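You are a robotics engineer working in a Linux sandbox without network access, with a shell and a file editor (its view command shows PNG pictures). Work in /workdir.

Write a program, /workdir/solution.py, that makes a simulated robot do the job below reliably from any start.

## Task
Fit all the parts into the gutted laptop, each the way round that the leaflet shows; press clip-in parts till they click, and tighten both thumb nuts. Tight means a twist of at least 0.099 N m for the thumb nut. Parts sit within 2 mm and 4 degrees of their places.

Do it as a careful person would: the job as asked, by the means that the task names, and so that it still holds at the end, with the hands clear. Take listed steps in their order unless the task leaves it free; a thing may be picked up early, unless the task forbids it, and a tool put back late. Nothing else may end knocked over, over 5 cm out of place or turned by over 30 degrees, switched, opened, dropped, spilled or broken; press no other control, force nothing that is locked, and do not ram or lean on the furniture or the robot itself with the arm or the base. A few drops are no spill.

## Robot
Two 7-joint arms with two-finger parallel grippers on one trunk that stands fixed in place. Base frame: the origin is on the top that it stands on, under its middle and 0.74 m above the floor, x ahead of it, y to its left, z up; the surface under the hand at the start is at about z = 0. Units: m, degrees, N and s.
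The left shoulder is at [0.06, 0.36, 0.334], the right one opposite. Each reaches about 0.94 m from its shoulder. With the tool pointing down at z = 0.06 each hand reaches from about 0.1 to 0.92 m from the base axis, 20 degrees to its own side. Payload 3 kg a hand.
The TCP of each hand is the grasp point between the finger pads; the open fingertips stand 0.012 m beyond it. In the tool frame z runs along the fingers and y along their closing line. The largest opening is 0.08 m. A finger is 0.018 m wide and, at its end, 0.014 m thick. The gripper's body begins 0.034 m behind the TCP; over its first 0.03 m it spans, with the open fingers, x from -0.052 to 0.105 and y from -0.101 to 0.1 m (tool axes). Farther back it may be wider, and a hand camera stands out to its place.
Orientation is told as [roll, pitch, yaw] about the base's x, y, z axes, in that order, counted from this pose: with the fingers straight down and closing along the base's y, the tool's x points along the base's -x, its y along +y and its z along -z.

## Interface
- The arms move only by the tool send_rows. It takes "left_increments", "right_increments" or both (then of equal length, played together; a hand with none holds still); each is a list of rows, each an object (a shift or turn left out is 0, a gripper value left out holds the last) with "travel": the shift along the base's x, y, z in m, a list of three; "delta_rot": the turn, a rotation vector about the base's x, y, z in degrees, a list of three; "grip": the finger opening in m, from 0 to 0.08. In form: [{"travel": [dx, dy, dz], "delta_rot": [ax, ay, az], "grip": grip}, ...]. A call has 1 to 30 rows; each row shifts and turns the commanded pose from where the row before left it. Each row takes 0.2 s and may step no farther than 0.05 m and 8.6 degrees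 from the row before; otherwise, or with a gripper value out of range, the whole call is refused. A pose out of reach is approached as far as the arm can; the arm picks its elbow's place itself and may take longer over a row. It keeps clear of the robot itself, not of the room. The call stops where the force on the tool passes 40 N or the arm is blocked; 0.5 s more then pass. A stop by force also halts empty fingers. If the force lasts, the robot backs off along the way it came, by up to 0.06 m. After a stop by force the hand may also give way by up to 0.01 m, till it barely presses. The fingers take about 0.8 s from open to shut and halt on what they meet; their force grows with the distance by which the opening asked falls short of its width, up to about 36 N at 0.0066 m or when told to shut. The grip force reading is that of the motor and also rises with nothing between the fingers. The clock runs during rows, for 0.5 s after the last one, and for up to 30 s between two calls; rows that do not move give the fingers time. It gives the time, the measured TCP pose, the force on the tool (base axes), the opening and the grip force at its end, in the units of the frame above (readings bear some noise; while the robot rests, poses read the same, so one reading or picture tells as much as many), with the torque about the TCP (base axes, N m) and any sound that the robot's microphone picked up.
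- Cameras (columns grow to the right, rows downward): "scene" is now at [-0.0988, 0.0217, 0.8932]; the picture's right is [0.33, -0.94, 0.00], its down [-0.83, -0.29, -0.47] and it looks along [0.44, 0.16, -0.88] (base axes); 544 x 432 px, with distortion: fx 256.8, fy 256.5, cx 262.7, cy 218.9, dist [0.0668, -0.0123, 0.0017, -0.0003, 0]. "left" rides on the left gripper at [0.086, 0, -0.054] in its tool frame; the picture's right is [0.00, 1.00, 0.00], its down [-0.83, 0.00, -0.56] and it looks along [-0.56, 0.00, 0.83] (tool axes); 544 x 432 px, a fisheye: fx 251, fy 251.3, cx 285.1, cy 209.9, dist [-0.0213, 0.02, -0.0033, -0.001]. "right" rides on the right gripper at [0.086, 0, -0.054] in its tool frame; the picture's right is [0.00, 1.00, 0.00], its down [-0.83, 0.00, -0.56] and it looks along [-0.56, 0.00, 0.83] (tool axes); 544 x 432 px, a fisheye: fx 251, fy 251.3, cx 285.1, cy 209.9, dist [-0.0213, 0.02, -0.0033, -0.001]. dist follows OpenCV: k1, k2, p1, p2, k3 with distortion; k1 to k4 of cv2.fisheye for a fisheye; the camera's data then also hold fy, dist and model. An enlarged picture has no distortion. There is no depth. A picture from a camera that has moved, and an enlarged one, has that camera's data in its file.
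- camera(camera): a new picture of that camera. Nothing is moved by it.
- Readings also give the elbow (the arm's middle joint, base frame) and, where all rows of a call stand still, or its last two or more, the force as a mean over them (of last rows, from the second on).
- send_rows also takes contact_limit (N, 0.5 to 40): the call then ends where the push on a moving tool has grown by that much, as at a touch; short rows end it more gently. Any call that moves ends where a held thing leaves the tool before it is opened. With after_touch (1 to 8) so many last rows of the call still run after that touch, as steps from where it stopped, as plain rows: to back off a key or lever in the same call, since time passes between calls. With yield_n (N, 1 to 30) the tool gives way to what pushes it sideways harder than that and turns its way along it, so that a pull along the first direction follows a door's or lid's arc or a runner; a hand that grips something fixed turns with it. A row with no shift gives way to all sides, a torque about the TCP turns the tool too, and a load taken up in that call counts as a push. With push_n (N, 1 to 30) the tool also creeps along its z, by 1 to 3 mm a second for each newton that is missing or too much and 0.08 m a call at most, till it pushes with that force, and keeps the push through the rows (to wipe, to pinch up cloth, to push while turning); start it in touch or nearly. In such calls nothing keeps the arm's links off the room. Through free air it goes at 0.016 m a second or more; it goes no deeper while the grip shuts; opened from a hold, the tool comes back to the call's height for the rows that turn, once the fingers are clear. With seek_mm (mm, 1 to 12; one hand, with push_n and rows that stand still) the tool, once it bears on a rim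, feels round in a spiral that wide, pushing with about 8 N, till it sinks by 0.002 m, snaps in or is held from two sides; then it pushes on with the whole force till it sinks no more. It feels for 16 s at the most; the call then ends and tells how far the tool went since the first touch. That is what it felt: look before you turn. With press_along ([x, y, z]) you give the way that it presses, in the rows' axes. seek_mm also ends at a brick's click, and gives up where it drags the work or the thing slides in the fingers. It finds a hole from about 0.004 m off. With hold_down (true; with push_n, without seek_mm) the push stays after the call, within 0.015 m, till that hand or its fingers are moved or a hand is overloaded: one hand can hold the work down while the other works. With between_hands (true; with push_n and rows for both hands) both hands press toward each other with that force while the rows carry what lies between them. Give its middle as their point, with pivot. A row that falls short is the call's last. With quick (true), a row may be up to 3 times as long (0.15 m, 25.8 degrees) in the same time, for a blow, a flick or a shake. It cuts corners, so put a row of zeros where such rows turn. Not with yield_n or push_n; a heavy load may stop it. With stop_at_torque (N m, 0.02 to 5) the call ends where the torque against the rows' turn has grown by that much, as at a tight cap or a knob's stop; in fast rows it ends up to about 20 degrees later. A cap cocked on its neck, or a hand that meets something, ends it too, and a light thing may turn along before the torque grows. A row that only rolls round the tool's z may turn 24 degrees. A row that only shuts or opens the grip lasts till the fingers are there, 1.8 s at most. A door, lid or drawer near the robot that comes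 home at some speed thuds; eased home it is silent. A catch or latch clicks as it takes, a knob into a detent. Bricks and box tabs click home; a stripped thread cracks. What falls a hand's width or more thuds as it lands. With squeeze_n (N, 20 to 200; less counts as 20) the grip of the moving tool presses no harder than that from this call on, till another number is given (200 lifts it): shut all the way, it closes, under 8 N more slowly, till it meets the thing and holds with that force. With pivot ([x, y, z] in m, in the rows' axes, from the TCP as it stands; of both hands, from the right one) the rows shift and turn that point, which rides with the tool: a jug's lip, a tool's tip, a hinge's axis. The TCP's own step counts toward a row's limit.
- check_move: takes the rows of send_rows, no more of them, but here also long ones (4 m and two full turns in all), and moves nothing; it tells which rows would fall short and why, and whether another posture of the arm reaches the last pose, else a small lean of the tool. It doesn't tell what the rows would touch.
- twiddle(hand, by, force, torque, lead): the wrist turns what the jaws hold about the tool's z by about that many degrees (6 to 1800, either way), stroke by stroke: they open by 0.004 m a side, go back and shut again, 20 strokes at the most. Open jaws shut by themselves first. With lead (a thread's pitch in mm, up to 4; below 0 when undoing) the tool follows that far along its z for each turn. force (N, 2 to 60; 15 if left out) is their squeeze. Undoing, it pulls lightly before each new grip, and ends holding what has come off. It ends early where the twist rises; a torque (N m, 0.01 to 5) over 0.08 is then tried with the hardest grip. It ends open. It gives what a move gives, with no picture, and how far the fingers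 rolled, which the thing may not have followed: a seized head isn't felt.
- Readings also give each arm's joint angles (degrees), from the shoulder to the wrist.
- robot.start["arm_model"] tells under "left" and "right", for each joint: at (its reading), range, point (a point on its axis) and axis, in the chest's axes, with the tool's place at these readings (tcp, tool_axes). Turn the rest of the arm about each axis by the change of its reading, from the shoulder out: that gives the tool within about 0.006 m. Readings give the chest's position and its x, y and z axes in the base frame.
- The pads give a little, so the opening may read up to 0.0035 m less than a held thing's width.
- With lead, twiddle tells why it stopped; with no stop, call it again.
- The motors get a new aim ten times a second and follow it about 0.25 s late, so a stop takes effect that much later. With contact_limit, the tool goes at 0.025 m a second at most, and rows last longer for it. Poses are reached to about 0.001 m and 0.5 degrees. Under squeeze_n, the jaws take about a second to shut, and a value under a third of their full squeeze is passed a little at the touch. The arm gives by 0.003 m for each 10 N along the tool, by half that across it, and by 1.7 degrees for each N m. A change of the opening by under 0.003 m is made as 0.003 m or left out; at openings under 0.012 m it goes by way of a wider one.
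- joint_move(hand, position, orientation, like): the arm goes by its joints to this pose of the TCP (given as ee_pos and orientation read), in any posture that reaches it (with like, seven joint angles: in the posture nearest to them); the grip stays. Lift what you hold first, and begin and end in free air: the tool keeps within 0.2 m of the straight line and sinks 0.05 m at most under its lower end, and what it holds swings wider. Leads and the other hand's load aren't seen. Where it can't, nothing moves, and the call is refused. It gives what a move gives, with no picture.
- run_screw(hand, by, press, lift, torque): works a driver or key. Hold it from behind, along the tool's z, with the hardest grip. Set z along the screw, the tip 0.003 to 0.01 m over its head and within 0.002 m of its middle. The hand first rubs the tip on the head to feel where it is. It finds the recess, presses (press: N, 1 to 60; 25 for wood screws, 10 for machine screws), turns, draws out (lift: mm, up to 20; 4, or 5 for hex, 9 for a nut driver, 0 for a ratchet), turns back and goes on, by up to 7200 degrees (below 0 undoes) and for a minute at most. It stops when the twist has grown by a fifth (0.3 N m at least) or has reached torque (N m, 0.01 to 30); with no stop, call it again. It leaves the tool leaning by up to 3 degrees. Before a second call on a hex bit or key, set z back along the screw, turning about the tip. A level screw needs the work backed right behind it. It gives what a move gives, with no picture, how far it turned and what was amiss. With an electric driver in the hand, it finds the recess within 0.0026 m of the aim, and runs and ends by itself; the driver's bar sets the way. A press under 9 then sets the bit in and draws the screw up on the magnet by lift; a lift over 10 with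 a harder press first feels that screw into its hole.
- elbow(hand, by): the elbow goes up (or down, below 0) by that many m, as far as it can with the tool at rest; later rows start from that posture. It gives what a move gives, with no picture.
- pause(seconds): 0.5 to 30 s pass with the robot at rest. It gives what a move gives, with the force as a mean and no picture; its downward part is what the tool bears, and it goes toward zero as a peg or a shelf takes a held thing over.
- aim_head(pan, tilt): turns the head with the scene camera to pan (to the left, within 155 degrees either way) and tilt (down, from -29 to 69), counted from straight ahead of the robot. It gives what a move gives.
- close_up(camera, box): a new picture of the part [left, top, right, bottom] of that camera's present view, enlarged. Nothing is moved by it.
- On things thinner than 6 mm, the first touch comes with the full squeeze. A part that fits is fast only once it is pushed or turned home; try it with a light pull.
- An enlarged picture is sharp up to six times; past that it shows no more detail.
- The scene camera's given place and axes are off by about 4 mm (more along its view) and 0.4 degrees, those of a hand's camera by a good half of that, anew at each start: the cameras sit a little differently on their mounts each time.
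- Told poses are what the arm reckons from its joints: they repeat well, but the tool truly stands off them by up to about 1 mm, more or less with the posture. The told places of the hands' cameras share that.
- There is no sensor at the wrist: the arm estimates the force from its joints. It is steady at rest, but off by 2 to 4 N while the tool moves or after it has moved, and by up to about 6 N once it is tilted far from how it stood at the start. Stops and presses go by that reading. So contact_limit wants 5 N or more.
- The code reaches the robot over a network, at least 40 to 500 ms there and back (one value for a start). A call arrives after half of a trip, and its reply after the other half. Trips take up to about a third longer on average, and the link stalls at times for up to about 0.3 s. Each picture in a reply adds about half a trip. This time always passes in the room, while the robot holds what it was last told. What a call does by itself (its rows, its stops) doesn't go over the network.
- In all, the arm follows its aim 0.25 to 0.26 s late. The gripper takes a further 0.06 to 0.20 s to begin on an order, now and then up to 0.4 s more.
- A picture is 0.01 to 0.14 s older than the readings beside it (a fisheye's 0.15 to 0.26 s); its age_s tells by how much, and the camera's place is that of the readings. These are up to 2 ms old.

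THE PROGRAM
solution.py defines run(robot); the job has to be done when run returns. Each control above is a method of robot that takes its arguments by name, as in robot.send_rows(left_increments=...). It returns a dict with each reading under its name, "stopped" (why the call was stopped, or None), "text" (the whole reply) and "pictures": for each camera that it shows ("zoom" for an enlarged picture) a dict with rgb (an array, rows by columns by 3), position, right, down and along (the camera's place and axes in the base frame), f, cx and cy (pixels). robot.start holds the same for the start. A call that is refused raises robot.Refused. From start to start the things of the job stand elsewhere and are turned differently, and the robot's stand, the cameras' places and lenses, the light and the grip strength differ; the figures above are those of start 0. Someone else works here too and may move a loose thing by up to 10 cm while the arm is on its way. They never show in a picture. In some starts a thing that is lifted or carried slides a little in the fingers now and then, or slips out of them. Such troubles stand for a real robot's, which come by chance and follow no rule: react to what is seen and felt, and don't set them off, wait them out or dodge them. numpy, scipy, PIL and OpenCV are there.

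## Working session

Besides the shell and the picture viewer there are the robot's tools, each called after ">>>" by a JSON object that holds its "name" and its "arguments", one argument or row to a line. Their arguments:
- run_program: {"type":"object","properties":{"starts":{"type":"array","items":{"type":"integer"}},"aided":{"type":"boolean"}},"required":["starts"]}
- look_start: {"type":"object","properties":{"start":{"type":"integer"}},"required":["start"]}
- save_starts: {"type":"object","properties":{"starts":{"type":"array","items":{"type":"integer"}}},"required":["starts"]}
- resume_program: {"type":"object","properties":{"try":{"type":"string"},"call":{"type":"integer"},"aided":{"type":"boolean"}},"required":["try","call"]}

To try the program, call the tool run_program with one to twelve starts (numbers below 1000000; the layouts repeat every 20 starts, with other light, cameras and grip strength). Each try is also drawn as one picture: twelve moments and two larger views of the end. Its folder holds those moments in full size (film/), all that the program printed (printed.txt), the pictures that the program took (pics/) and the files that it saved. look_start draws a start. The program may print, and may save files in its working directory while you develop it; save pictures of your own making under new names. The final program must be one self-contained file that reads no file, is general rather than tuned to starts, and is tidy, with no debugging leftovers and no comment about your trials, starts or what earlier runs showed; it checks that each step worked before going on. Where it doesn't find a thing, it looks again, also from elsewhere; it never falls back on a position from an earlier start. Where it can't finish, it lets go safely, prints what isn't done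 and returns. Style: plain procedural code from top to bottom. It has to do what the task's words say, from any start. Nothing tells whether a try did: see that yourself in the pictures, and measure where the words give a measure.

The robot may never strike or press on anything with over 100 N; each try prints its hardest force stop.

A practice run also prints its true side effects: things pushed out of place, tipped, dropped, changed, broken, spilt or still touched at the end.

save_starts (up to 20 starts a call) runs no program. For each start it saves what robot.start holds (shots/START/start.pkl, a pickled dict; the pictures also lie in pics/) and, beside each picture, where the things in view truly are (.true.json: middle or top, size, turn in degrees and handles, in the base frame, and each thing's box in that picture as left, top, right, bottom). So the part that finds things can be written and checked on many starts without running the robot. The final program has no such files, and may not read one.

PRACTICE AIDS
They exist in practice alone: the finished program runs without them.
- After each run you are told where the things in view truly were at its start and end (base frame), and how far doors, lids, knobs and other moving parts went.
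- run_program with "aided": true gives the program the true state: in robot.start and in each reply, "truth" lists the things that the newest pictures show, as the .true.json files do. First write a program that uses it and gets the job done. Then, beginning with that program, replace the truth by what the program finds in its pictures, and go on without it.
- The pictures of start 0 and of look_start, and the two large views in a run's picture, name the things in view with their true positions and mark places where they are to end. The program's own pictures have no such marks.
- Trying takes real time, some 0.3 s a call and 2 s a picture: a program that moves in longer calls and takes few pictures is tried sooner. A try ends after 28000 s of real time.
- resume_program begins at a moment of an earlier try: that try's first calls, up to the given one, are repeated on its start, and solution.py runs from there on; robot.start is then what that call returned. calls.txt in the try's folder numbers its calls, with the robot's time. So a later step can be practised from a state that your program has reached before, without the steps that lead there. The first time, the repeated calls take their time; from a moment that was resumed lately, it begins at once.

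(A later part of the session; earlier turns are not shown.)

>>> {"name": "run_program", "arguments": {
  "starts": [168,169,170,171,175,176,177,179,180,183,184,187]
}}

```text
start 168: the program ran to its end; ended at 2563 s after 1658 calls; force stops 1, the hardest at 40 N; side effects: none; picture: runs/084_start168/film.png
truly, at the start (base frame, m): gutted laptop middle [0.295, 0.211, 0.009], turned -89.0 degrees; main board middle [0.306, 0.665, 0.016], turned -155.0 degrees; heat sink middle [0.372, 0.48, 0.009], turned -80.0 degrees; cooling fan middle [0.363, 0.619, 0.005], turned -75.0 degrees; port board middle [0.448, -0.158, 0.005], turned 58.0 degrees; laptop speaker middle [0.474, -0.062, 0.005], turned 118.0 degrees; laptop speaker middle [0.111, 0.123, 0.005], turned 19.0 degrees; processor middle [0.207, -0.132, 0.015], turned -91.0 degrees; ram module middle [0.202, -0.058, 0.016], turned -91.0 degrees; ram module middle [0.264, -0.059, 0.016], turned -91.0 degrees; solid state stick middle [0.265, -0.157, 0.016], turned -91.0 degrees; wifi card middle [0.207, -0.192, 0.016], turned -91.0 degrees; coin cell middle [0.26, -0.229, 0.016], turned -91.0 degrees; thumb nut middle [0.559, 0.042, 0.005], turned 111.0 degrees; thumb nut middle [0.05, -0.225, 0.005], turned 12.0 degrees; charging jack middle [0.397, -0.039, 0.006], turned -176.0 degrees
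truly, at the end (base frame, m): gutted laptop middle [0.334, 0.215, 0.009], turned -90.0 degrees; main board middle [0.367, 0.183, 0.022], turned -90.0 degrees; heat sink middle [0.391, 0.301, 0.019], turned -89.0 degrees; cooling fan middle [0.387, 0.337, 0.015], turned -90.0 degrees; port board middle [0.327, 0.352, 0.017], turned -89.0 degrees; laptop speaker middle [0.263, 0.067, 0.015], turned 90.0 degrees; laptop speaker middle [0.263, 0.362, 0.015], turned 90.0 degrees; ram module middle [0.343, 0.145, 0.02], turned -90.0 degrees; ram module middle [0.393, 0.145, 0.02], turned -90.0 degrees; solid state stick middle [0.327, 0.239, 0.02], turned -90.0 degrees; wifi card middle [0.395, 0.094, 0.02], turned -90.0 degrees; coin cell middle [0.345, 0.094, 0.02], turned -90.0 degrees; thumb nut middle [0.354, 0.251, 0.028], turned -151.0 degrees; charging jack middle [0.405, 0.056, 0.016], turned -90.0 degrees; hinge cover middle [0.438, 0.157, 0.015], turned -89.0 degrees; hinge cover middle [0.439, 0.271, 0.015], turned -90.0 degrees

start 169: the program ran to its end; ended at 2851 s after 1706 calls; force stops 2, the hardest at 40 N; side effects: none; picture: runs/084_start169/film.png
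truly, at the start (base frame, m): gutted laptop middle [0.318, 0.51, 0.009], turned -89.0 degrees; main board middle [0.148, 0.834, 0.016], turned -16.0 degrees; heat sink middle [0.411, 0.814, 0.009], turned -100.0 degrees; cooling fan middle [0.228, 0.99, 0.005], turned -127.0 degrees; port board middle [0.524, 0.022, 0.005], turned -128.0 degrees; laptop speaker middle [0.489, 0.323, 0.005], turned -77.0 degrees; laptop speaker middle [0.367, -0.025, 0.005], turned 92.0 degrees; processor middle [0.228, 0.169, 0.015], turned -95.0 degrees; ram module middle [0.229, 0.243, 0.016], turned -95.0 degrees; ram module middle [0.291, 0.238, 0.016], turned -95.0 degrees; solid state stick middle [0.284, 0.14, 0.016], turned -95.0 degrees; wifi card middle [0.223, 0.109, 0.016], turned -95.0 degrees; coin cell middle [0.274, 0.069, 0.016], turned -95.0 degrees; thumb nut middle [0.443, 0.152, 0.005], turned 83.0 degrees; charging jack middle [0.439, 0.212, 0.006], turned -140.0 degrees; hinge cover middle [0.378, 0.047, 0.005], turned -20.0 degrees
truly, at the end (base frame, m): gutted laptop middle [0.355, 0.51, 0.009], turned -89.0 degrees; main board middle [0.389, 0.479, 0.022], turned -89.0 degrees; heat sink middle [0.41, 0.598, 0.019], turned -88.0 degrees; cooling fan middle [0.406, 0.634, 0.015], turned -89.0 degrees; port board middle [0.346, 0.647, 0.017], turned -88.0 degrees; laptop speaker middle [0.288, 0.36, 0.015], turned 91.0 degrees; laptop speaker middle [0.282, 0.656, 0.015], turned 91.0 degrees; processor middle [0.404, 0.547, 0.019], turned -88.0 degrees; ram module middle [0.416, 0.442, 0.02], turned -89.0 degrees; ram module middle [0.366, 0.441, 0.02], turned -89.0 degrees; solid state stick middle [0.348, 0.534, 0.02], turned -89.0 degrees; wifi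 card middle [0.419, 0.391, 0.02], turned -89.0 degrees; coin cell middle [0.369, 0.39, 0.02], turned 147.0 degrees; thumb nut middle [0.434, 0.548, 0.028], turned 71.0 degrees; charging jack middle [0.43, 0.354, 0.016], turned -88.0 degrees; hinge cover middle [0.461, 0.455, 0.015], turned 91.0 degrees
Trouble: the right hand has no clear way to its aim.
Trouble: the right hand has no clear way to its aim.
Trouble: the right hand has no clear way to its aim.
Trouble: the left arm was stopped: stopped (left hand): the held thing left the tool; the commanded pose is now the measured one.
Trouble: the left arm was stopped: stopped (left hand): the held thing left the tool; the commanded pose is now the measured one.

start 170: the program ran to its end; ended at 3143 s after 1821 calls; force stops 0; side effects: none; picture: runs/084_start170/film.png
truly, at the start (base frame, m): gutted laptop middle [0.289, 0.047, 0.009], turned -90.0 degrees; main board middle [0.291, 0.545, 0.016], turned -40.0 degrees; heat sink middle [0.351, 0.315, 0.009], turned -81.0 degrees; port board middle [0.453, -0.299, 0.005], turned 17.0 degrees; laptop speaker middle [0.353, -0.449, 0.005], turned -113.0 degrees; laptop speaker middle [0.45, -0.199, 0.005], turned 46.0 degrees; processor middle [0.204, -0.274, 0.015], turned -88.0 degrees; ram module middle [0.195, -0.2, 0.016], turned -88.0 degrees; ram module middle [0.257, -0.198, 0.016], turned -88.0 degrees; solid state stick middle [0.263, -0.295, 0.016], turned -88.0 degrees; wifi card middle [0.207, -0.334, 0.016], turned -88.0 degrees; coin cell middle [0.262, -0.368, 0.016], turned -88.0 degrees; charging jack middle [0.134, -0.081, 0.006], turned -49.0 degrees; hinge cover middle [0.074, -0.219, 0.005], turned -47.0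 degrees; hinge cover middle [0.015, -0.093, 0.005], turned -140.0 degrees; slim hard disk middle [0.355, -0.252, 0.004], turned -4.0 degrees
truly, at the end (base frame, m): gutted laptop middle [0.288, 0.046, 0.009], turned -90.0 degrees; main board middle [0.323, 0.015, 0.022], turned -90.0 degrees; heat sink middle [0.345, 0.133, 0.019], turned -90.0 degrees; cooling fan middle [0.342, 0.169, 0.015], turned -90.0 degrees; port board middle [0.282, 0.184, 0.017], turned -90.0 degrees; laptop speaker middle [0.218, 0.194, 0.015], turned -90.0 degrees; laptop speaker middle [0.219, -0.101, 0.015], turned 90.0 degrees; ram module middle [0.299, -0.023, 0.02], turned -90.0 degrees; ram module middle [0.349, -0.023, 0.02], turned -90.0 degrees; solid state stick middle [0.282, 0.071, 0.02], turned -90.0 degrees; wifi card middle [0.351, -0.074, 0.02], turned -90.0 degrees; coin cell middle [0.301, -0.074, 0.02], turned -119.0 degrees; hinge cover middle [0.393, 0.104, 0.015], turned -90.0 degrees; hinge cover middle [0.394, -0.01, 0.015], turned -90.0 degrees; slim hard disk middle [0.219, -0.039, 0.014], turned -90.0 degrees; flat battery pack middle [0.218, 0.09, 0.015], turned -90.0 degrees
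Trouble: the wifi card is not where it was.
Trouble: the left hand has no clear way to its aim.
Trouble: the right hand has no clear way to its aim.

start 171: the program ran to its end; ended at 2974 s after 1677 calls; force stops 0; side effects: none; picture: runs/084_start171/film.png
truly, at the start (base frame, m): gutted laptop middle [0.335, 0.31, 0.009], turned -90.0 degrees; main board middle [0.202, 0.652, 0.018], turned 3.0 degrees; heat sink middle [0.423, 0.573, 0.009], turned -83.0 degrees; cooling fan middle [0.449, 0.794, 0.005], turned 94.0 degrees; port board middle [0.096, 0.172, 0.005], turned -97.0 degrees; laptop speaker middle [0.593, -0.04, 0.005], turned 76.0 degrees; laptop speaker middle [0.385, -0.147, 0.005], turned 75.0 degrees; processor middle [0.247, -0.039, 0.015], turned -87.0 degrees; ram module middle [0.237, 0.034, 0.016], turned -87.0 degrees; ram module middle [0.299, 0.038, 0.016], turned -87.0 degrees; solid state stick middle [0.307, -0.06, 0.016], turned -87.0 degrees; wifi card middle [0.251, -0.099, 0.016], turned -87.0 degrees; coin cell middle [0.307, -0.132, 0.016], turned -87.0 degrees; thumb nut middle [0.159, 0.049, 0.005], turned -178.0 degrees; thumb nut middle [0.19, 0.289, 0.005], turned 145.0 degrees; charging jack middle [0.45, 0.04, 0.006], turned 113.0 degrees
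truly, at the end (base frame, m): gutted laptop middle [0.335, 0.31, 0.009], turned -90.0 degrees; main board middle [0.369, 0.278, 0.022], turned -90.0 degrees; heat sink middle [0.392, 0.396, 0.019], turned -90.0 degrees; cooling fan middle [0.389, 0.433, 0.015], turned -90.0 degrees; port board middle [0.329, 0.447, 0.017], turned -90.0 degrees; laptop speaker middle [0.264, 0.163, 0.015], turned 90.0 degrees; laptop speaker middle [0.265, 0.458, 0.015], turned -90.0 degrees; processor middle [0.385, 0.346, 0.019], turned -90.0 degrees; ram module middle [0.345, 0.24, 0.02], turned -90.0 degrees; ram module middle [0.395, 0.24, 0.02], turned -90.0 degrees; solid state stick middle [0.329, 0.334, 0.02], turned -90.0 degrees; wifi card middle [0.397, 0.189, 0.02], turned -90.0 degrees; coin cell middle [0.347, 0.189, 0.02], turned -84.0 degrees; thumb nut middle [0.355, 0.346, 0.028], turned 164.0 degrees; thumb nut middle [0.415, 0.346, 0.028], turned -93.0 degrees; charging jack middle [0.407, 0.152, 0.016], turned -91.0 degrees

start 175: the program ran to its end; ended at 3411 s after 1849 calls; force stops 0; side effects: none; picture: runs/084_start175/film.png
truly, at the start (base frame, m): gutted laptop middle [0.282, 0.206, 0.009], turned -91.0 degrees; main board middle [0.275, 0.706, 0.015], turned 146.0 degrees; heat sink middle [0.331, 0.481, 0.009], turned -95.0 degrees; cooling fan middle [0.378, 0.695, 0.005], turned 7.0 degrees; port board middle [0.303, -0.131, 0.005], turned -106.0 degrees; laptop speaker middle [0.463, -0.188, 0.005], turned -49.0 degrees; laptop speaker middle [0.337, -0.037, 0.005], turned 159.0 degrees; processor middle [0.148, -0.118, 0.015], turned -92.0 degrees; ram module middle [0.144, -0.044, 0.016], turned -92.0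 degrees; ram module middle [0.206, -0.045, 0.016], turned -92.0 degrees; solid state stick middle [0.205, -0.143, 0.016], turned -92.0 degrees; wifi card middle [0.146, -0.178, 0.016], turned -92.0 degrees; coin cell middle [0.199, -0.215, 0.016], turned -92.0 degrees; thumb nut middle [0.512, -0.096, 0.005], turned -5.0 degrees; charging jack middle [-0.062, 0.09, 0.006], turned 42.0 degrees; hinge cover middle [0.403, -0.151, 0.005], turned 105.0 degrees
truly, at the end (base frame, m): gutted laptop middle [0.282, 0.207, 0.009], turned -91.0 degrees; main board middle [0.316, 0.175, 0.022], turned -91.0 degrees; heat sink middle [0.342, 0.293, 0.019], turned -92.0 degrees; cooling fan middle [0.338, 0.329, 0.015], turned -91.0 degrees; port board middle [0.279, 0.345, 0.017], turned -92.0 degrees; laptop speaker middle [0.209, 0.06, 0.015], turned -91.0 degrees; laptop speaker middle [0.214, 0.356, 0.015], turned -91.0 degrees; ram module middle [0.291, 0.138, 0.02], turned -91.0 degrees; ram module middle [0.341, 0.137, 0.02], turned -91.0 degrees; solid state stick middle [0.277, 0.232, 0.02], turned -91.0 degrees; wifi card middle [0.342, 0.086, 0.02], turned -91.0 degrees; thumb nut middle [0.303, 0.243, 0.028], turned 97.0 degrees; hinge cover middle [0.388, 0.262, 0.015], turned 89.0 degrees; hinge cover middle [0.386, 0.148, 0.015], turned -91.0 degrees; slim hard disk middle [0.21, 0.124, 0.014], turned -91.0 degrees; flat battery pack middle [0.213, 0.253, 0.015], turned -91.0 degrees

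start 176: the program ran to its end; ended at 2731 s after 1775 calls; force stops 1, the hardest at 40 N; side effects: none; picture: runs/084_start176/film.png
truly, at the start (base frame, m): gutted laptop middle [0.281, 0.275, 0.009], turned -90.0 degrees; main board middle [0.136, 0.577, 0.015], turned 76.0 degrees; heat sink middle [0.375, 0.536, 0.009], turned -98.0 degrees; cooling fan middle [0.392, 0.67, 0.005], turned -107.0 degrees; port board middle [0.574, 0.107, 0.005], turned 119.0 degrees; laptop speaker middle [0.357, -0.143, 0.005], turned 106.0 degrees; laptop speaker middle [0.331, -0.246, 0.005], turned 89.0 degrees; processor middle [0.23, -0.036, 0.015], turned -91.0 degrees; ram module middle [0.225, 0.038, 0.016], turned -91.0 degrees; ram module middle [0.287, 0.036, 0.016], turned -91.0 degrees; solid state stick middle [0.287, -0.062, 0.016], turned -91.0 degrees; wifi card middle [0.228, -0.096, 0.016], turned -91.0 degrees; coin cell middle [0.281, -0.133, 0.016], turned -91.0 degrees; thumb nut middle [0.118, -0.117, 0.005], turned -22.0 degrees; thumb nut middle [0.389, 0.012, 0.005], turned -90.0 degrees; charging jack middle [0.373, -0.084, 0.006], turned 120.0 degrees
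truly, at the end (base frame, m): gutted laptop middle [0.311, 0.279, 0.009], turned -91.0 degrees; main board middle [0.344, 0.247, 0.022], turned -91.0 degrees; heat sink middle [0.369, 0.364, 0.019], turned -91.0 degrees; cooling fan middle [0.367, 0.402, 0.015], turned -91.0 degrees; port board middle [0.307, 0.417, 0.017], turned -90.0 degrees; laptop speaker middle [0.237, 0.133, 0.015], turned 89.0 degrees; laptop speaker middle [0.244, 0.429, 0.015], turned 89.0 degrees; processor middle [0.361, 0.315, 0.019], turned -92.0 degrees; ram module middle [0.319, 0.21, 0.02], turned -91.0 degrees; ram module middle [0.369, 0.209, 0.02], turned -91.0 degrees; solid state stick middle [0.305, 0.304, 0.02], turned -91.0 degrees; wifi card middle [0.37, 0.158, 0.02], turned -91.0 degrees; coin cell middle [0.32, 0.159, 0.02], turned -95.0 degrees; thumb nut middle [0.391, 0.314, 0.028], turned -107.0 degrees; charging jack middle [0.38, 0.12, 0.016], turned -91.0 degrees; hinge cover middle [0.417, 0.334, 0.015], turned 89.0 degrees
Trouble: the cooling fan is not where it was.
Looking with the other hand: the left arm was stopped: stopped (left hand): the force on the tool passed its limit at 40 N (the readings are from after the stop); the commanded pose is now the measured one.

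start 177: the program ran to its end; ended at 3478 s after 1825 calls; force stops 1, the hardest at 40 N; side effects: none; picture: runs/084_start177/film.png
truly, at the start (base frame, m): gutted laptop middle [0.325, 0.42, 0.009], turned -90.0 degrees; main board middle [0.207, 0.735, 0.018], turned -158.0 degrees; heat sink middle [0.438, 0.689, 0.009], turned -106.0 degrees; cooling fan middle [0.403, 0.876, 0.005], turned 6.0 degrees; port board middle [0.052, 0.166, 0.005], turned -114.0 degrees; laptop speaker middle [0.486, 0.099, 0.005], turned -89.0 degrees; laptop speaker middle [0.138, 0.267, 0.005], turned 4.0 degrees; processor middle [0.249, 0.088, 0.015], turned -90.0 degrees; ram module middle [0.243, 0.162, 0.016], turned -90.0 degrees; ram module middle [0.305, 0.162, 0.016], turned -90.0 degrees; solid state stick middle [0.307, 0.064, 0.016], turned -90.0 degrees; wifi card middle [0.249, 0.028, 0.016], turned -90.0 degrees; coin cell middle [0.303, -0.008, 0.016], turned -90.0 degrees; thumb nut middle [0.506, 0.046, 0.005], turned -42.0 degrees; thumb nut middle [0.539, 0.193, 0.005], turned -80.0 degrees; charging jack middle [0.467, 0.199, 0.006], turned -108.0 degrees
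truly, at the end (base frame, m): gutted laptop middle [0.37, 0.426, 0.009], turned -91.0 degrees; main board middle [0.403, 0.394, 0.022], turned -91.0 degrees; heat sink middle [0.429, 0.512, 0.019], turned -91.0 degrees; cooling fan middle [0.425, 0.548, 0.015], turned -91.0 degrees; port board middle [0.365, 0.564, 0.017], turned -90.0 degrees; laptop speaker middle [0.298, 0.279, 0.015], turned -91.0 degrees; laptop speaker middle [0.301, 0.575, 0.015], turned -91.0 degrees; processor middle [0.42, 0.461, 0.019], turned -91.0 degrees; ram module middle [0.429, 0.355, 0.02], turned -91.0 degrees; ram module middle [0.379, 0.356, 0.02], turned -91.0 degrees; solid state stick middle [0.364, 0.45, 0.02], turned -91.0 degrees; wifi card middle [0.43, 0.304, 0.02], turned -91.0 degrees; coin cell middle [0.38, 0.305, 0.02], turned -91.0 degrees; thumb nut middle [0.39, 0.462, 0.028], turned -56.0 degrees; thumb nut middle [0.45, 0.461, 0.028], turned -93.0 degrees; charging jack middle [0.44, 0.267, 0.016], turned -91.0 degrees
Trouble: the left arm was stopped: stopped (left hand): the held thing left the tool; the commanded pose is now the measured one.
Trouble: the hinge cover lies on its back.
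Trouble: the left arm was stopped: stopped (left hand): the held thing left the tool; the commanded pose is now the measured one.

start 179: the program ran to its end; ended at 2427 s after 1583 calls; force stops 0; side effects: none; picture: runs/084_start179/film.png
truly, at the start (base frame, m): gutted laptop middle [0.317, 0.313, 0.009], turned -87.0 degrees; main board middle [0.369, 0.779, 0.016], turned -81.0 degrees; heat sink middle [0.41, 0.585, 0.009], turned -90.0 degrees; cooling fan middle [0.379, 0.709, 0.005], turned -85.0 degrees; port board middle [0.523, -0.006, 0.005], turned 98.0 degrees; laptop speaker middle [0.448, -0.124, 0.005], turned 98.0 degrees; laptop speaker middle [0.652, 0.039, 0.005], turned 109.0 degrees; processor middle [0.249, -0.012, 0.015], turned -90.0 degrees; ram module middle [0.243, 0.062, 0.016], turned -90.0 degrees; ram module middle [0.305, 0.062, 0.016], turned -90.0 degrees; solid state stick middle [0.307, -0.036, 0.016], turned -90.0 degrees; wifi card middle [0.249, -0.072, 0.016], turned -90.0 degrees; coin cell middle [0.303, -0.108, 0.016], turned -90.0 degrees; thumb nut middle [0.593, 0.147, 0.005], turned 99.0 degrees; thumb nut middle [0.481, 0.417, 0.005], turned 172.0 degrees; charging jack middle [0.46, -0.046, 0.006], turned -100.0 degrees
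truly, at the end (base frame, m): gutted laptop middle [0.355, 0.314, 0.009], turned -89.0 degrees; main board middle [0.389, 0.282, 0.022], turned -89.0 degrees; heat sink middle [0.411, 0.402, 0.019], turned -89.0 degrees; cooling fan middle [0.407, 0.438, 0.015], turned -89.0 degrees; port board middle [0.347, 0.451, 0.017], turned -88.0 degrees; laptop speaker middle [0.283, 0.461, 0.015], turned -90.0 degrees; laptop speaker middle [0.287, 0.164, 0.015], turned -89.0 degrees; processor middle [0.404, 0.351, 0.019], turned -89.0 degrees; ram module middle [0.366, 0.244, 0.02], turned -89.0 degrees; ram module middle [0.416, 0.245, 0.02], turned -89.0 degrees; solid state stick middle [0.349, 0.338, 0.02], turned -89.0 degrees; wifi card middle [0.419, 0.194, 0.02], turned -89.0 degrees; coin cell middle [0.369, 0.193, 0.02], turned -90.0 degrees; thumb nut middle [0.374, 0.35, 0.028], turned 85.0 degrees; thumb nut middle [0.434, 0.351, 0.028], turned 160.0 degrees; charging jack middle [0.43, 0.157, 0.016], turned -89.0 degrees

start 180: the program ran to its end; ended at 2525 s after 1639 calls; force stops 0; side effects: none; picture: runs/084_start180/film.png
truly, at the start (base frame, m): gutted laptop middle [0.338, 0.308, 0.009], turned -85.0 degrees; main board middle [0.189, 0.72, 0.018], turned 116.0 degrees; heat sink middle [0.376, 0.605, 0.009], turned -77.0 degrees; cooling fan middle [0.371, 0.789, 0.005], turned -166.0 degrees; port board middle [0.431, -0.2, 0.005], turned 54.0 degrees; laptop speaker middle [0.427, -0.115, 0.005], turned -104.0 degrees; laptop speaker middle [0.459, -0.012, 0.005], turned -17.0 degrees; processor middle [0.27, -0.03, 0.015], turned -93.0 degrees; ram module middle [0.267, 0.044, 0.016], turned -93.0 degrees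; ram module middle [0.329, 0.041, 0.016], turned -93.0 degrees; solid state stick middle [0.327, -0.057, 0.016], turned -93.0 degrees; wifi card middle [0.267, -0.09, 0.016], turned -93.0 degrees; coin cell middle [0.319, -0.129, 0.016], turned -93.0 degrees; charging jack middle [0.451, 0.104, 0.006], turned 8.0 degrees; hinge cover middle [0.127, 0.151, 0.005], turned -150.0 degrees; hinge cover middle [0.505, 0.058, 0.005], turned -15.0 degrees
truly, at the end (base frame, m): gutted laptop middle [0.338, 0.308, 0.009], turned -85.0 degrees; main board middle [0.374, 0.28, 0.022], turned -85.0 degrees; heat sink middle [0.387, 0.4, 0.019], turned -85.0 degrees; cooling fan middle [0.381, 0.435, 0.015], turned -85.0 degrees; port board middle [0.321, 0.445, 0.017], turned -85.0 degrees; laptop speaker middle [0.256, 0.45, 0.015], turned 94.0 degrees; laptop speaker middle [0.28, 0.155, 0.015], turned -85.0 degrees; ram module middle [0.353, 0.24, 0.02], turned -85.0 degrees; ram module middle [0.403, 0.244, 0.02], turned -85.0 degrees; solid state stick middle [0.33, 0.332, 0.02], turned -85.0 degrees; wifi card middle [0.409, 0.193, 0.02], turned -85.0 degrees; charging jack middle [0.422, 0.157, 0.016], turned -85.0 degrees; hinge cover middle [0.447, 0.26, 0.015], turned 95.0 degrees; hinge cover middle [0.438, 0.374, 0.015], turned 95.0 degrees; slim hard disk middle [0.275, 0.218, 0.014], turned -85.0 degrees; flat battery pack middle [0.264, 0.347, 0.015], turned -85.0 degrees
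Trouble: the left hand was stopped: stopped in row 3 (left hand): the held thing left the tool; the commanded pose is now the measured one.
Trouble: the right arm was stopped: stopped (right hand): the held thing left the tool; the commanded pose is now the measured one.

start 183: the program ran to its end; ended at 2586 s after 1713 calls; force stops 2, the hardest at 47 N; side effects: none; picture: runs/084_start183/film.png
truly, at the start (base frame, m): gutted laptop middle [0.313, 0.307, 0.009], turned -84.0 degrees; main board middle [0.37, 0.798, 0.015], turned -62.0 degrees; heat sink middle [0.399, 0.591, 0.009], turned -76.0 degrees; cooling fan middle [0.395, 0.715, 0.005], turned -86.0 degrees; port board middle [0.19, -0.179, 0.005], turned -180.0 degrees; laptop speaker middle [0.672, 0.173, 0.005], turned 44.0 degrees; laptop speaker middle [0.474, -0.061, 0.005], turned -111.0 degrees; processor middle [0.252, -0.027, 0.015], turned -89.0 degrees; ram module middle [0.244, 0.047, 0.016], turned -89.0 degrees; ram module middle [0.306, 0.048, 0.016], turned -89.0 degrees; solid state stick middle [0.31, -0.05, 0.016], turned -89.0 degrees; wifi card middle [0.253, -0.087, 0.016], turned -89.0 degrees; thumb nut middle [0.564, 0.029, 0.005], turned 115.0 degrees; thumb nut middle [0.391, -0.169, 0.005], turned 146.0 degrees; charging jack middle [0.525, 0.044, 0.006], turned -143.0 degrees; hinge cover middle [0.085, -0.048, 0.005], turned -115.0 degrees
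truly, at the end (base frame, m): gutted laptop middle [0.345, 0.31, 0.009], turned -86.0 degrees; main board middle [0.381, 0.281, 0.022], turned -86.0 degrees; heat sink middle [0.396, 0.4, 0.019], turned -86.0 degrees; cooling fan middle [0.391, 0.436, 0.015], turned -86.0 degrees; port board middle [0.33, 0.447, 0.017], turned -85.0 degrees; laptop speaker middle [0.285, 0.158, 0.015], turned -87.0 degrees; laptop speaker middle [0.266, 0.454, 0.015], turned 94.0 degrees; ram module middle [0.36, 0.241, 0.02], turned -86.0 degrees; ram module middle [0.41, 0.244, 0.02], turned -86.0 degrees; solid state stick middle [0.338, 0.334, 0.02], turned -86.0 degrees; wifi card middle [0.415, 0.194, 0.02], turned -86.0 degrees; thumb nut middle [0.363, 0.347, 0.028], turned -168.0 degrees; charging jack middle [0.428, 0.157, 0.016], turned -87.0 degrees; hinge cover middle [0.454, 0.26, 0.015], turned 94.0 degrees; hinge cover middle [0.446, 0.374, 0.015], turned 94.0 degrees; slim hard disk middle [0.281, 0.221, 0.014], turned -86.0 degrees
Trouble: the port board is not where it was.

start 184: the program ran to its end; ended at 2651 s after 1795 calls; force stops 0; side effects: none; picture: runs/084_start184/film.png
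truly, at the start (base frame, m): gutted laptop middle [0.311, 0.165, 0.009], turned -94.0 degrees; main board middle [0.307, 0.627, 0.014], turned -21.0 degrees; heat sink middle [0.41, 0.435, 0.009], turned -90.0 degrees; cooling fan middle [0.57, 0.655, 0.005], turned 179.0 degrees; port board middle [0.564, 0.02, 0.005], turned 19.0 degrees; laptop speaker middle [0.573, -0.117, 0.005], turned -97.0 degrees; laptop speaker middle [0.385, -0.124, 0.005], turned -72.0 degrees; processor middle [0.234, -0.149, 0.015], turned -94.0 degrees; ram module middle [0.232, -0.074, 0.016], turned -94.0 degrees; ram module middle [0.294, -0.078, 0.016], turned -94.0 degrees; solid state stick middle [0.29, -0.176, 0.016], turned -94.0 degrees; wifi card middle [0.23, -0.208, 0.016], turned -94.0 degrees; coin cell middle [0.281, -0.248, 0.016], turned -94.0 degrees; thumb nut middle [0.348, -0.046, 0.005], turned -68.0 degrees; thumb nut middle [0.155, -0.177, 0.005], turned 170.0 degrees; charging jack middle [0.651, -0.182, 0.006], turned 57.0 degrees
truly, at the end (base frame, m): gutted laptop middle [0.309, 0.166, 0.009], turned -94.0 degrees; main board middle [0.341, 0.132, 0.022], turned -94.0 degrees; heat sink middle [0.373, 0.249, 0.019], turned -94.0 degrees; cooling fan middle [0.371, 0.285, 0.015], turned -94.0 degrees; port board middle [0.312, 0.303, 0.017], turned -94.0 degrees; laptop speaker middle [0.229, 0.023, 0.015], turned -94.0 degrees; laptop speaker middle [0.249, 0.318, 0.015], turned -94.0 degrees; ram module middle [0.315, 0.096, 0.02], turned -94.0 degrees; ram module middle [0.365, 0.092, 0.02], turned -94.0 degrees; solid state stick middle [0.305, 0.19, 0.02], turned -94.0 degrees; wifi card middle [0.363, 0.041, 0.02], turned -94.0 degrees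; coin cell middle [0.314, 0.045, 0.02], turned -101.0 degrees; thumb nut middle [0.392, 0.197, 0.028], turned -83.0 degrees; thumb nut middle [0.332, 0.201, 0.028], turned -62.0 degrees; charging jack middle [0.371, 0.004, 0.016], turned -95.0 degrees; hinge cover middle [0.41, 0.102, 0.015], turned -94.0 degrees
Trouble: the left arm was stopped: stopped (left hand): the held thing left the tool; the commanded pose is now the measured one.
Trouble: the main board does not lie right in its place.
Trouble: the cooling fan is not where it was.

start 187: the program ran to its end; ended at 3072 s after 1652 calls; force stops 0; side effects: none; picture: runs/084_start187/film.png
truly, at the start (base frame, m): gutted laptop middle [0.331, 0.413, 0.009], turned -91.0 degrees; main board middle [0.082, 0.644, 0.009], turned -97.0 degrees; heat sink middle [0.432, 0.68, 0.009], turned -84.0 degrees; cooling fan middle [0.446, 0.82, 0.005], turned 88.0 degrees; port board middle [0.339, -0.066, 0.005], turned -7.0 degrees; laptop speaker middle [0.44, 0.046, 0.005], turned -145.0 degrees; laptop speaker middle [0.095, 0.031, 0.005], turned -57.0 degrees; processor middle [0.249, 0.088, 0.015], turned -90.0 degrees; ram module middle [0.243, 0.162, 0.016], turned -90.0 degrees; ram module middle [0.305, 0.162, 0.016], turned -90.0 degrees; solid state stick middle [0.307, 0.064, 0.016], turned -90.0 degrees; wifi card middle [0.249, 0.028, 0.016], turned -90.0 degrees; coin cell middle [0.303, -0.008, 0.016], turned -90.0 degrees; thumb nut middle [0.128, 0.215, 0.005], turned -151.0 degrees; thumb nut middle [0.606, -0.012, 0.005], turned -149.0 degrees; charging jack middle [0.184, 0.059, 0.006], turned 53.0 degrees
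truly, at the end (base frame, m): gutted laptop middle [0.369, 0.415, 0.009], turned -92.0 degrees; main board middle [0.402, 0.382, 0.022], turned -92.0 degrees; heat sink middle [0.428, 0.499, 0.019], turned -91.0 degrees; cooling fan middle [0.426, 0.536, 0.015], turned -92.0 degrees; port board middle [0.367, 0.552, 0.017], turned -90.0 degrees; laptop speaker middle [0.303, 0.564, 0.015], turned -92.0 degrees; laptop speaker middle [0.294, 0.269, 0.015], turned 88.0 degrees; processor middle [0.42, 0.449, 0.019], turned -92.0 degrees; ram module middle [0.377, 0.344, 0.02], turned -92.0 degrees; ram module middle [0.427, 0.343, 0.02], turned -92.0 degrees; solid state stick middle [0.363, 0.439, 0.02], turned -92.0 degrees; wifi card middle [0.427, 0.292, 0.02], turned -92.0 degrees; coin cell middle [0.377, 0.293, 0.02], turned -91.0 degrees; thumb nut middle [0.45, 0.448, 0.028], turned -79.0 degrees; thumb nut middle [0.39, 0.45, 0.028], turned -169.0 degrees; charging jack middle [0.436, 0.255, 0.016], turned -92.0 degrees
Trouble: the speaker is not where it was.
```

```bash
cd /workdir && ls runs/084_start168 runs/084_start168/film | head -50; cat src/20_models.py
```

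```text
runs/084_start168:
calls.txt
film
film.png
pics
printed.txt
solution.py

runs/084_start168/film:
00_0s.png
01_26s.png
02_136s.png
03_220s.png
04_341s.png
05_646s.png
06_799s.png
07_1092s.png
08_1343s.png
09_1729s.png
10_2357s.png
11_2563s.png
# ---------------------------------------------------------------- what the things look like

TABLE, PINK, FLOOR, HOLE = (70, 115, 115), (220, 150, 165), (94, 101, 104), (45, 50, 50)
DARK, GREY, SILVER, STEEL, WHITE = (58, 63, 63), (118, 127, 130), (160, 171, 174), (195, 208, 208), (212, 226, 224)
GREEN, BLUE, RED = (62, 118, 88), (62, 90, 128), (145, 72, 66)
YELLOW, GOLD, COPPER, BEIGE = (228, 200, 88), (195, 178, 90), (177, 114, 70), (215, 214, 180)


def prism(rim, low, high, colour, sharp=True):
    """The rim runs anticlockwise. Only sharp prisms have edges to measure by; the others just hide things."""
    return {"rim": np.array(rim, float) * MM, "low": low * MM, "high": high * MM, "colour": colour, "sharp": sharp,
            "shade": 0.55}


def smooth(shape):
    """A shape with rounded rims, of which only the outline shows."""
    return dict(shape, shade=1.0)


def block(x, y, wide, deep, low, high, colour, corner=0.0, sharp=True):
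    rim = []
    for k, (sx, sy) in enumerate(((1, 1), (-1, 1), (-1, -1), (1, -1))):
        for a in np.radians(90 * k + np.linspace(0, 90, 4 if corner else 1)):
            rim.append((x + sx * (wide / 2 - corner) + corner * np.cos(a),
                        y + sy * (deep / 2 - corner) + corner * np.sin(a)))
    return prism(rim, low, high, colour, sharp)


def patch(left, right, front, back, level, colour):
    return block((left + right) / 2, (front + back) / 2, right - left, back - front, level, level, colour)


def disc(x, y, wide, low, high, colour, deep=None, sharp=True):
    a = np.linspace(0, 2 * np.pi, 20, endpoint=False)
    return prism(np.c_[x + wide / 2 * np.cos(a), y + (deep or wide) / 2 * np.sin(a)], low, high, colour, sharp)


def pipe_side(offset):
    a = np.radians(np.linspace(0, 90, 7))
    first = np.c_[-31 - (15 + offset) * np.sin(a), 15 - (15 + offset) * np.cos(a)]
    second = np.c_[-61 + (15 - offset) * np.cos(a), 31 + (15 - offset) * np.sin(a)]
    return np.vstack([(14, -offset), first, second, (-116, 46 - offset)])


BOARD_POSTS = ((-66, -14), (-66, 82), (130, -14), (130, 82), (32, 34))
PINS = [(-66, 82, 18.5), (130, -14, 18.5), (-140, -6, 16.8), (-112, -6, 16.8), (-146, 31, 16.5), (-100, 77, 16.5),
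        *((x, y, 16.5) for x in (-148, 148) for y in (-51, -89))]
BOSSES = [(x, y) for x in (-162, 0, 162) for y in (-106, 106)]
WALLS = ((0, -113.7, 328, 2.5), (-168.7, -65, 2.5, 88), (-168.7, 60, 2.5, 98), (168.7, -24, 2.5, 170),
         (168.7, 97, 2.5, 24), (0, 113.7, 55, 2.5), (-125, 113.7, 78, 2.5), (125, 113.7, 78, 2.5))
CARD_SOCKETS = ((38, 26, 65.5), (38, -24, 65.5), (89, 28, 19.9))
CHIPS = ((-96.5, 23.5, 7.4), (-96.5, 11.5, 7.4), (-96.5, -0.5, 7.4), (-28.9, 34.9, 14.7), (-13.5, 36.4, 9.6),
         (-38, -16, 8.5), (23.5, 0.4, 7.5), (53.8, 0.4, 7.7), (84, 0, 8.75))
MODELS = {
    "laptop": [
        block(0, 0, 339.5, 229.5, 0, 10, FLOOR, sharp=False),
        *(disc(x, y, 8.1, 13, 13, GOLD) for x, y in BOARD_POSTS),
        *(disc(x, -6, 7.3, 11.9, 11.9, GOLD) for x in (-140, -112)),
        *(disc(x, y, 3.6, 10, top - 2, FLOOR, sharp=False) for x, y, top in PINS),
        *(disc(x, y, 1.9, top, top, WHITE) for x, y, top in PINS),
        *(disc(x, y, 6, 10, 16.2, DARK, sharp=False) for x, y in BOSSES),
        *(disc(x, y, 3.2, 16.3, 16.3, GOLD) for x, y in BOSSES),
        *(block(x, 105, 40, 12, 10, 16.8, STEEL, sharp=False) for x in (-57, 57)),
        *(block(x, 105, 36.6, 8.5, 18, 18, WHITE) for x in (-57, 57)),
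        *(block(*wall, 10, 17.6, FLOOR, sharp=False) for wall in WALLS),
        *(block(*wall, 17.7, 17.7, STEEL) for wall in WALLS)],
    "main board": [
        block(0, 0, 208.15, 108.15, 0, 1.6, BLUE, 2), block(-19, 0, 21.7, 29.7, 1.6, 10.6, STEEL, 0.7),
        disc(-98, 48, 4.5, 1.61, 1.61, HOLE), disc(98, -48, 4.5, 1.61, 1.61, HOLE),
        block(-68, 16, 34, 34, 1.6, 4.9, BEIGE),
        *(disc(-68, y, 9.3, 1.6, 7.55, GOLD) for y in (46, -14)),
        *(disc(-68, y, 5, 7.55, 14.5, STEEL, sharp=False) for y in (46, -14)),
        *(disc(-68, y, 3, 17, 17, WHITE) for y in (46, -14)),
        *(block(x, y, wide, 23.6, 1.6, 4.9, DARK) for x, y, wide in CARD_SOCKETS),
        *(block(x, y - 10.7, wide, 2.2, 4.95, 4.95, GOLD) for x, y, wide in CARD_SOCKETS),
        block(-56, -40, 77.5, 15.9, 1.6, 4.9, DARK), block(-93.65, -40, 2.2, 15.9, 4.95, 4.95, GOLD),
        disc(89, -22, 16, 1.6, 4.9, DARK), disc(89, -22, 8.1, 4.95, 4.95, GOLD),
        block(27, 50.5, 34.2, 5.2, 1.6, 2.9, WHITE),
        *(block(x, -50.6, 14.2, 5.2, 1.6, 2.9, WHITE) for x in (11, 37, 67)),
        *(block(x, y, wide, wide, 1.8, 1.8, DARK) for x, y, wide in CHIPS)],
    "processor": [
        block(0, 0, 37.7, 37.7, 0, 1.6, GREEN), block(0, 0, 18.1, 11.9, 1.6, 2.5, GREY),
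        prism([(-18.1, -18.1), (-10, -18.1), (-18.1, -10)], 1.65, 1.65, YELLOW)],
    "solid state stick": [
        block(0, 0, 80.3, 22.1, 0, 1.65, DARK), block(9.1, 0, 47.6, 17.5, 1.65, 3.45, DARK, sharp=False),
        patch(-14, 32.2, -8.06, 8.06, 3.5, WHITE), patch(-40.1, -36, -10.2, 10.2, 1.66, GOLD)],
    "wifi card": [
        block(0, 0, 22.15, 30.2, 0, 1.68, RED, 1), block(0, 0, 18, 18, 1.68, 3.45, GREY, sharp=False),
        block(0, 0, 17.1, 17.1, 3.5, 3.5, WHITE), *(disc(x, 12, 2.7, 2.9, 2.9, GOLD) for x in (-5, 5)),
        patch(-9.06, -3.75, -14.9, -11.35, 1.69, GOLD), patch(-1.35, 9.5, -14.9, -11.35, 1.69, GOLD)],
    "ram module": [
        block(0, 0, 67.9, 30.2, 0, 1.64, GREEN, 1),
        *(block(16.07 * k, 2, 12.1, 18.1, 1.64, 3.27, DARK) for k in (-1.5, -0.5, 0.5, 1.5)),
        patch(-32.3, -10.2, -14.9, -11.35, 1.65, GOLD), patch(-6.8, 31.7, -14.9, -11.35, 1.65, GOLD)],
    "coin cell": [disc(0, 0, 19.9, 0, 2.95, STEEL)],
    "cooling fan": [
        block(0, 0, 56.2, 56.2, 0, 9.85, DARK, 3), block(0, 0, 55.8, 55.8, 9.9, 9.9, STEEL, 3),
        disc(0, 0, 38.1, 9.91, 9.91, DARK), disc(0, 0, 15.1, 9.92, 9.92, STEEL),
        prism([(0, 27.2), (-6.75, 20.1), (6.75, 20.1)], 9.92, 9.92, RED),
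        *(disc(s, s, 4.5, 9.91, 9.91, HOLE) for s in (-23, 23))],
    "port board": [
        block(0, 0, 62.25, 28.15, 0, 1.56, GREEN, 2), block(-23.5, 0, 16.5, 14.5, 1.56, 9.3, STEEL),
        block(10.55, 0, 8.9, 18, 1.56, 7.8, WHITE), *(disc(x, 0, 4.4, 1.57, 1.57, HOLE) for x in (-3, 25))],
    "heat sink": [
        block(0, 0, 30, 76, 10.7, 13.7, GREY, 4), *(disc(0, y, 5.9, 13.71, 13.71, HOLE) for y in (-30, 30)),
        block(-86.8, 46.2, 57.8, 16.2, 0, 13.3, COPPER),
        prism(np.vstack([pipe_side(-5), pipe_side(5)[::-1]]), 13.8, 15.5, COPPER)],
    "thumb nut": [
        disc(0, 0, 15, 9, 9, GOLD), disc(0, 0, 16.2, 0, 8.3, HOLE, sharp=False), disc(0, 0, 5.9, 9.01, 9.01, HOLE)],
    "hinge cover": [smooth(block(0, 0, 43.8, 15.65, 0, 10.2, GREY, 0.6))],
    "charging jack": [
        smooth(block(0, 0, 17.9, 13.8, 0.7, 10.7, YELLOW, 1)), patch(-8.06, -1.94, -7.17, 7.17, 11.3, STEEL)],
    "hard disk": [
        block(0, 0, 78.1, 53.6, 0, 8.3, SILVER), patch(-21.75, 34.25, -21, 21, 8.9, WHITE),
        patch(-39, -32.7, -18, 18, 8.9, DARK)],
    "battery": [
        block(0, 0, 160, 55.6, 0, 8.4, DARK), patch(-64.3, 14.2, -22.1, -9, 8.9, WHITE),
        patch(54.1, 72.8, 19.9, 28.2, 8.9, WHITE)],
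    "speaker": [
        block(0, 0, 24.1, 50.2, 0, 9, DARK, 3.5), disc(0, 0, 16.15, 9.5, 9.5, STEEL, 25.7),
        *(disc(0, y, 8.45, 9.55, 9.55, BLUE) for y in (-19, 19)),
        *(disc(0, y, 4.3, 9.56, 9.56, HOLE) for y in (-19, 19))],
}
ALIKE_AFTER = {"coin cell": 30, "thumb nut": 30, "hinge cover": 180, "speaker": 180}
TRAY = 14 * MM                        # the height of the cards on their tray
LEAFLET, TABLE_DEPTH = 0.423, 0.78    # the leaflet's width, and the table's size from front to back
PITCH, TIGHT = 0.8 * MM, 0.125        # the studs' thread, and the twist to tighten to (N m)
SLIDE = 0.04                          # how far the laptop may be slid from where it stands
CARDS = ("processor", "solid state stick", "wifi card", "ram module", "coin cell")
ROUND = ("coin cell", "thumb nut")
BLOCKS = ("hinge cover", "charging jack")               # these look much the same from any side
CLIP_IN = CARDS + BLOCKS + ("hard disk", "battery")
HEMMED_IN = ("hinge cover", "hard disk", "battery")     # these leave the fingers little room to open

# The leaflet's steps: each part and where its foot belongs in the laptop.
STEPS = (("main board", 32, 34, 13),
         ("processor", -36, 50, 17.9), ("solid state stick", -24, -6, 17.9), ("wifi card", 121, 62, 17.9),
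         ("ram module", 70, 60, 17.9), ("ram module", 70, 10, 17.9), ("coin cell", 121, 12, 17.9),
         ("cooling fan", -123, 54, 10), ("port board", -137, -6, 11.9),
         ("heat sink", -36, 50, 10), ("thumb nut", -36, 80, 23.5), ("thumb nut", -36, 20, 23.5),
         ("hinge cover", -57, 105, 10), ("hinge cover", 57, 105, 10), ("charging jack", 158, 72, 10),
         ("hard disk", 85, -70, 10), ("battery", -44, -70, 10), ("speaker", -148, -70, 10), ("speaker", 148, -70, 10))

# Grips that leave the fingers room in the laptop, the best first: where on the part (x, y), the closing line,
# the width there, the fingertips' height over the part's foot, and how far over its seat the part is let go.
GRIPS = {"main board": [(-19, 0, "y", 29.7, 7.6, 0)],
         "processor": [(0, 0, "x", 37.7, -1.2, 0)],
         "solid state stick": [(5, 0, "y", 22.1, -1.2, 0)],
         "wifi card": [(0, 0, "x", 22.15, -1.0, 1.2)],
         "ram module": [(x, 0, "y", 30.2, -1.2, 0) for x in (0, 20, -20)],
         "coin cell": [(0, 0, "y", 20.1, 0.3, 2.4)],
         "cooling fan": [(0, 0, "y", 56.2, 4.5, 0), (0, 0, "x", 56.2, 5.5, 0)],
         "port board": [(10.5, 0, "y", 18, 2.5, 0)],
         "heat sink": [(-46, 23, "x", 10, 12, 0)],
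         "thumb nut": [(0, 0, "x", 16.2, 4.2, 0)],
         "hinge cover": [(0, 6.5, "x", 43.8, 5.7, 3)],
         "charging jack": [(-2, 0, "y", 13.8, 4.5, 0)],
         "hard disk": [(0, 0, "y", 53.6, 3, 0)],
         "battery": [(x, 0, "y", 55.6, 3, 0) for x in (0, 22, -25, -50, 62)],
         "speaker": [(0, 0, "y", 50.2, 3, 0), (0, 0, "x", 24.1, 4.5, 4.5)]}
# The blocks by which a part can be fetched out of a corner: where (x, y), their size, and the fingertips' height.
HANDLES = {"main board": [(-19, 0, 21.7, 29.7, 4)],
           "processor": [(0, 0, 37.7, 37.7, -1.2)],
           "solid state stick": [(0, 0, 80.3, 22.1, -1.2)],
           "wifi card": [(0, 0, 22.15, 30.2, -1.2)],
           "ram module": [(0, 0, 67.9, 30.2, -1.2)],
           "coin cell": [(0, 0, 20.1, 20.1, 0.3)],
           "cooling fan": [(0, 0, 56.2, 56.2, 1.5)],
           "port board": [(10.5, 0, 8.9, 18, 2.5), (-23.5, 0, 16.5, 14.5, 2.5)],
           "heat sink": [(-46, 23, 10, 16, 10), (0, 0, 30, 76, 8)],
           "thumb nut": [(0, 0, 16.2, 16.2, 1.5)],
           "hinge cover": [(0, 0, 43.8, 15.65, 1.5)],
           "charging jack": [(0, 0, 17.9, 13.8, 1.5)],
           "hard disk": [(0, 0, 78.1, 53.6, 1.5)],
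           "battery": [(0, 0, 160, 55.6, 1.5)],
           "speaker": [(0, 0, 24.1, 50.2, 1.5)]}
# How high each part is where the fingers take it.
SIDES = {"main board": 10.6, "port board": 7.8, "heat sink": 15.5}
# The flat top on which a thing is pressed or drawn along: where (x, y), how high, and how far from there it extends.
TOPS = {"main board": (-19, 0, 10.6, 5, 8), "processor": (0, 0, 2.5, 5, 3),
        "solid state stick": (0, 0, 3.5, 10, 4), "wifi card": (0, 0, 3.5, 5, 5), "ram module": (0, 0, 3.27, 22, 5),
        "coin cell": (0, 0, 2.85, 5, 5), "cooling fan": (0, 0, 9.9, 18, 18), "port board": (10.5, 0, 7.8, 2, 5),
        "heat sink": (0, 0, 15.5, 8, 2), "thumb nut": (0, 0, 9, 3, 3), "hinge cover": (0, 0, 10.2, 14, 3),
        "charging jack": (0, 0, 11.3, 4, 3), "hard disk": (0, 0, 8.9, 22, 15), "battery": (0, 0, 8.4, 45, 15),
        "speaker": (0, 0, 9.5, 5, 15)}

# How a part may lie after a fall. It is set right by rolling it about the x axis.
UPSET = {"processor on its back": [block(0, 0, 37.7, 37.7, 0.9, 2.5, GREEN)],
         "solid state stick on its back": [block(0, 0, 22.1, 80.3, 1.8, 3.45, DARK)],
         "wifi card on its back": [block(0, 0, 22.15, 30.2, 1.8, 3.5, RED, 1)],
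         "ram module on its back": [block(0, 0, 30.2, 67.9, 1.6, 3.27, GREEN, 1)],
         "thumb nut on its side": [smooth(block(0, 0, 15, 9, 5, 12, GOLD))],
         "hinge cover on its side": [smooth(block(0, 0, 43.8, 10.2, 0, 15.65, GREY, 0.6))],
         "charging jack on its back": [smooth(block(0, 0, 17.9, 13.8, 0.3, 10.5, YELLOW, 1))],
         "charging jack on its side": [smooth(block(0, 0, 17.9, 10, 0, 14, YELLOW, 1))],
         "charging jack on its end": [smooth(block(0, 0, 13.8, 10, 0, 17.9, YELLOW, 1))],
         "speaker on its back": [block(0, 0, 24.1, 50.2, 0.5, 9.5, DARK, 3.5)]}
HOLLOW = [block(0, 0, 40.2, 12.2, 10.2, 10.2, DARK)]    # what shows of a hinge cover only when it is on its back
MODELS.update(UPSET)
HANDLES.update({kind: [(0, 0, *2 * shape["rim"].max(0) / MM, 1.5 if shape["high"] > 5 * MM else -1.2)]
                for kind, (shape,) in UPSET.items()})
TOPS.update({kind: (0, 0, shape["high"] / MM, 3, 3) for kind, (shape,) in UPSET.items()})
```

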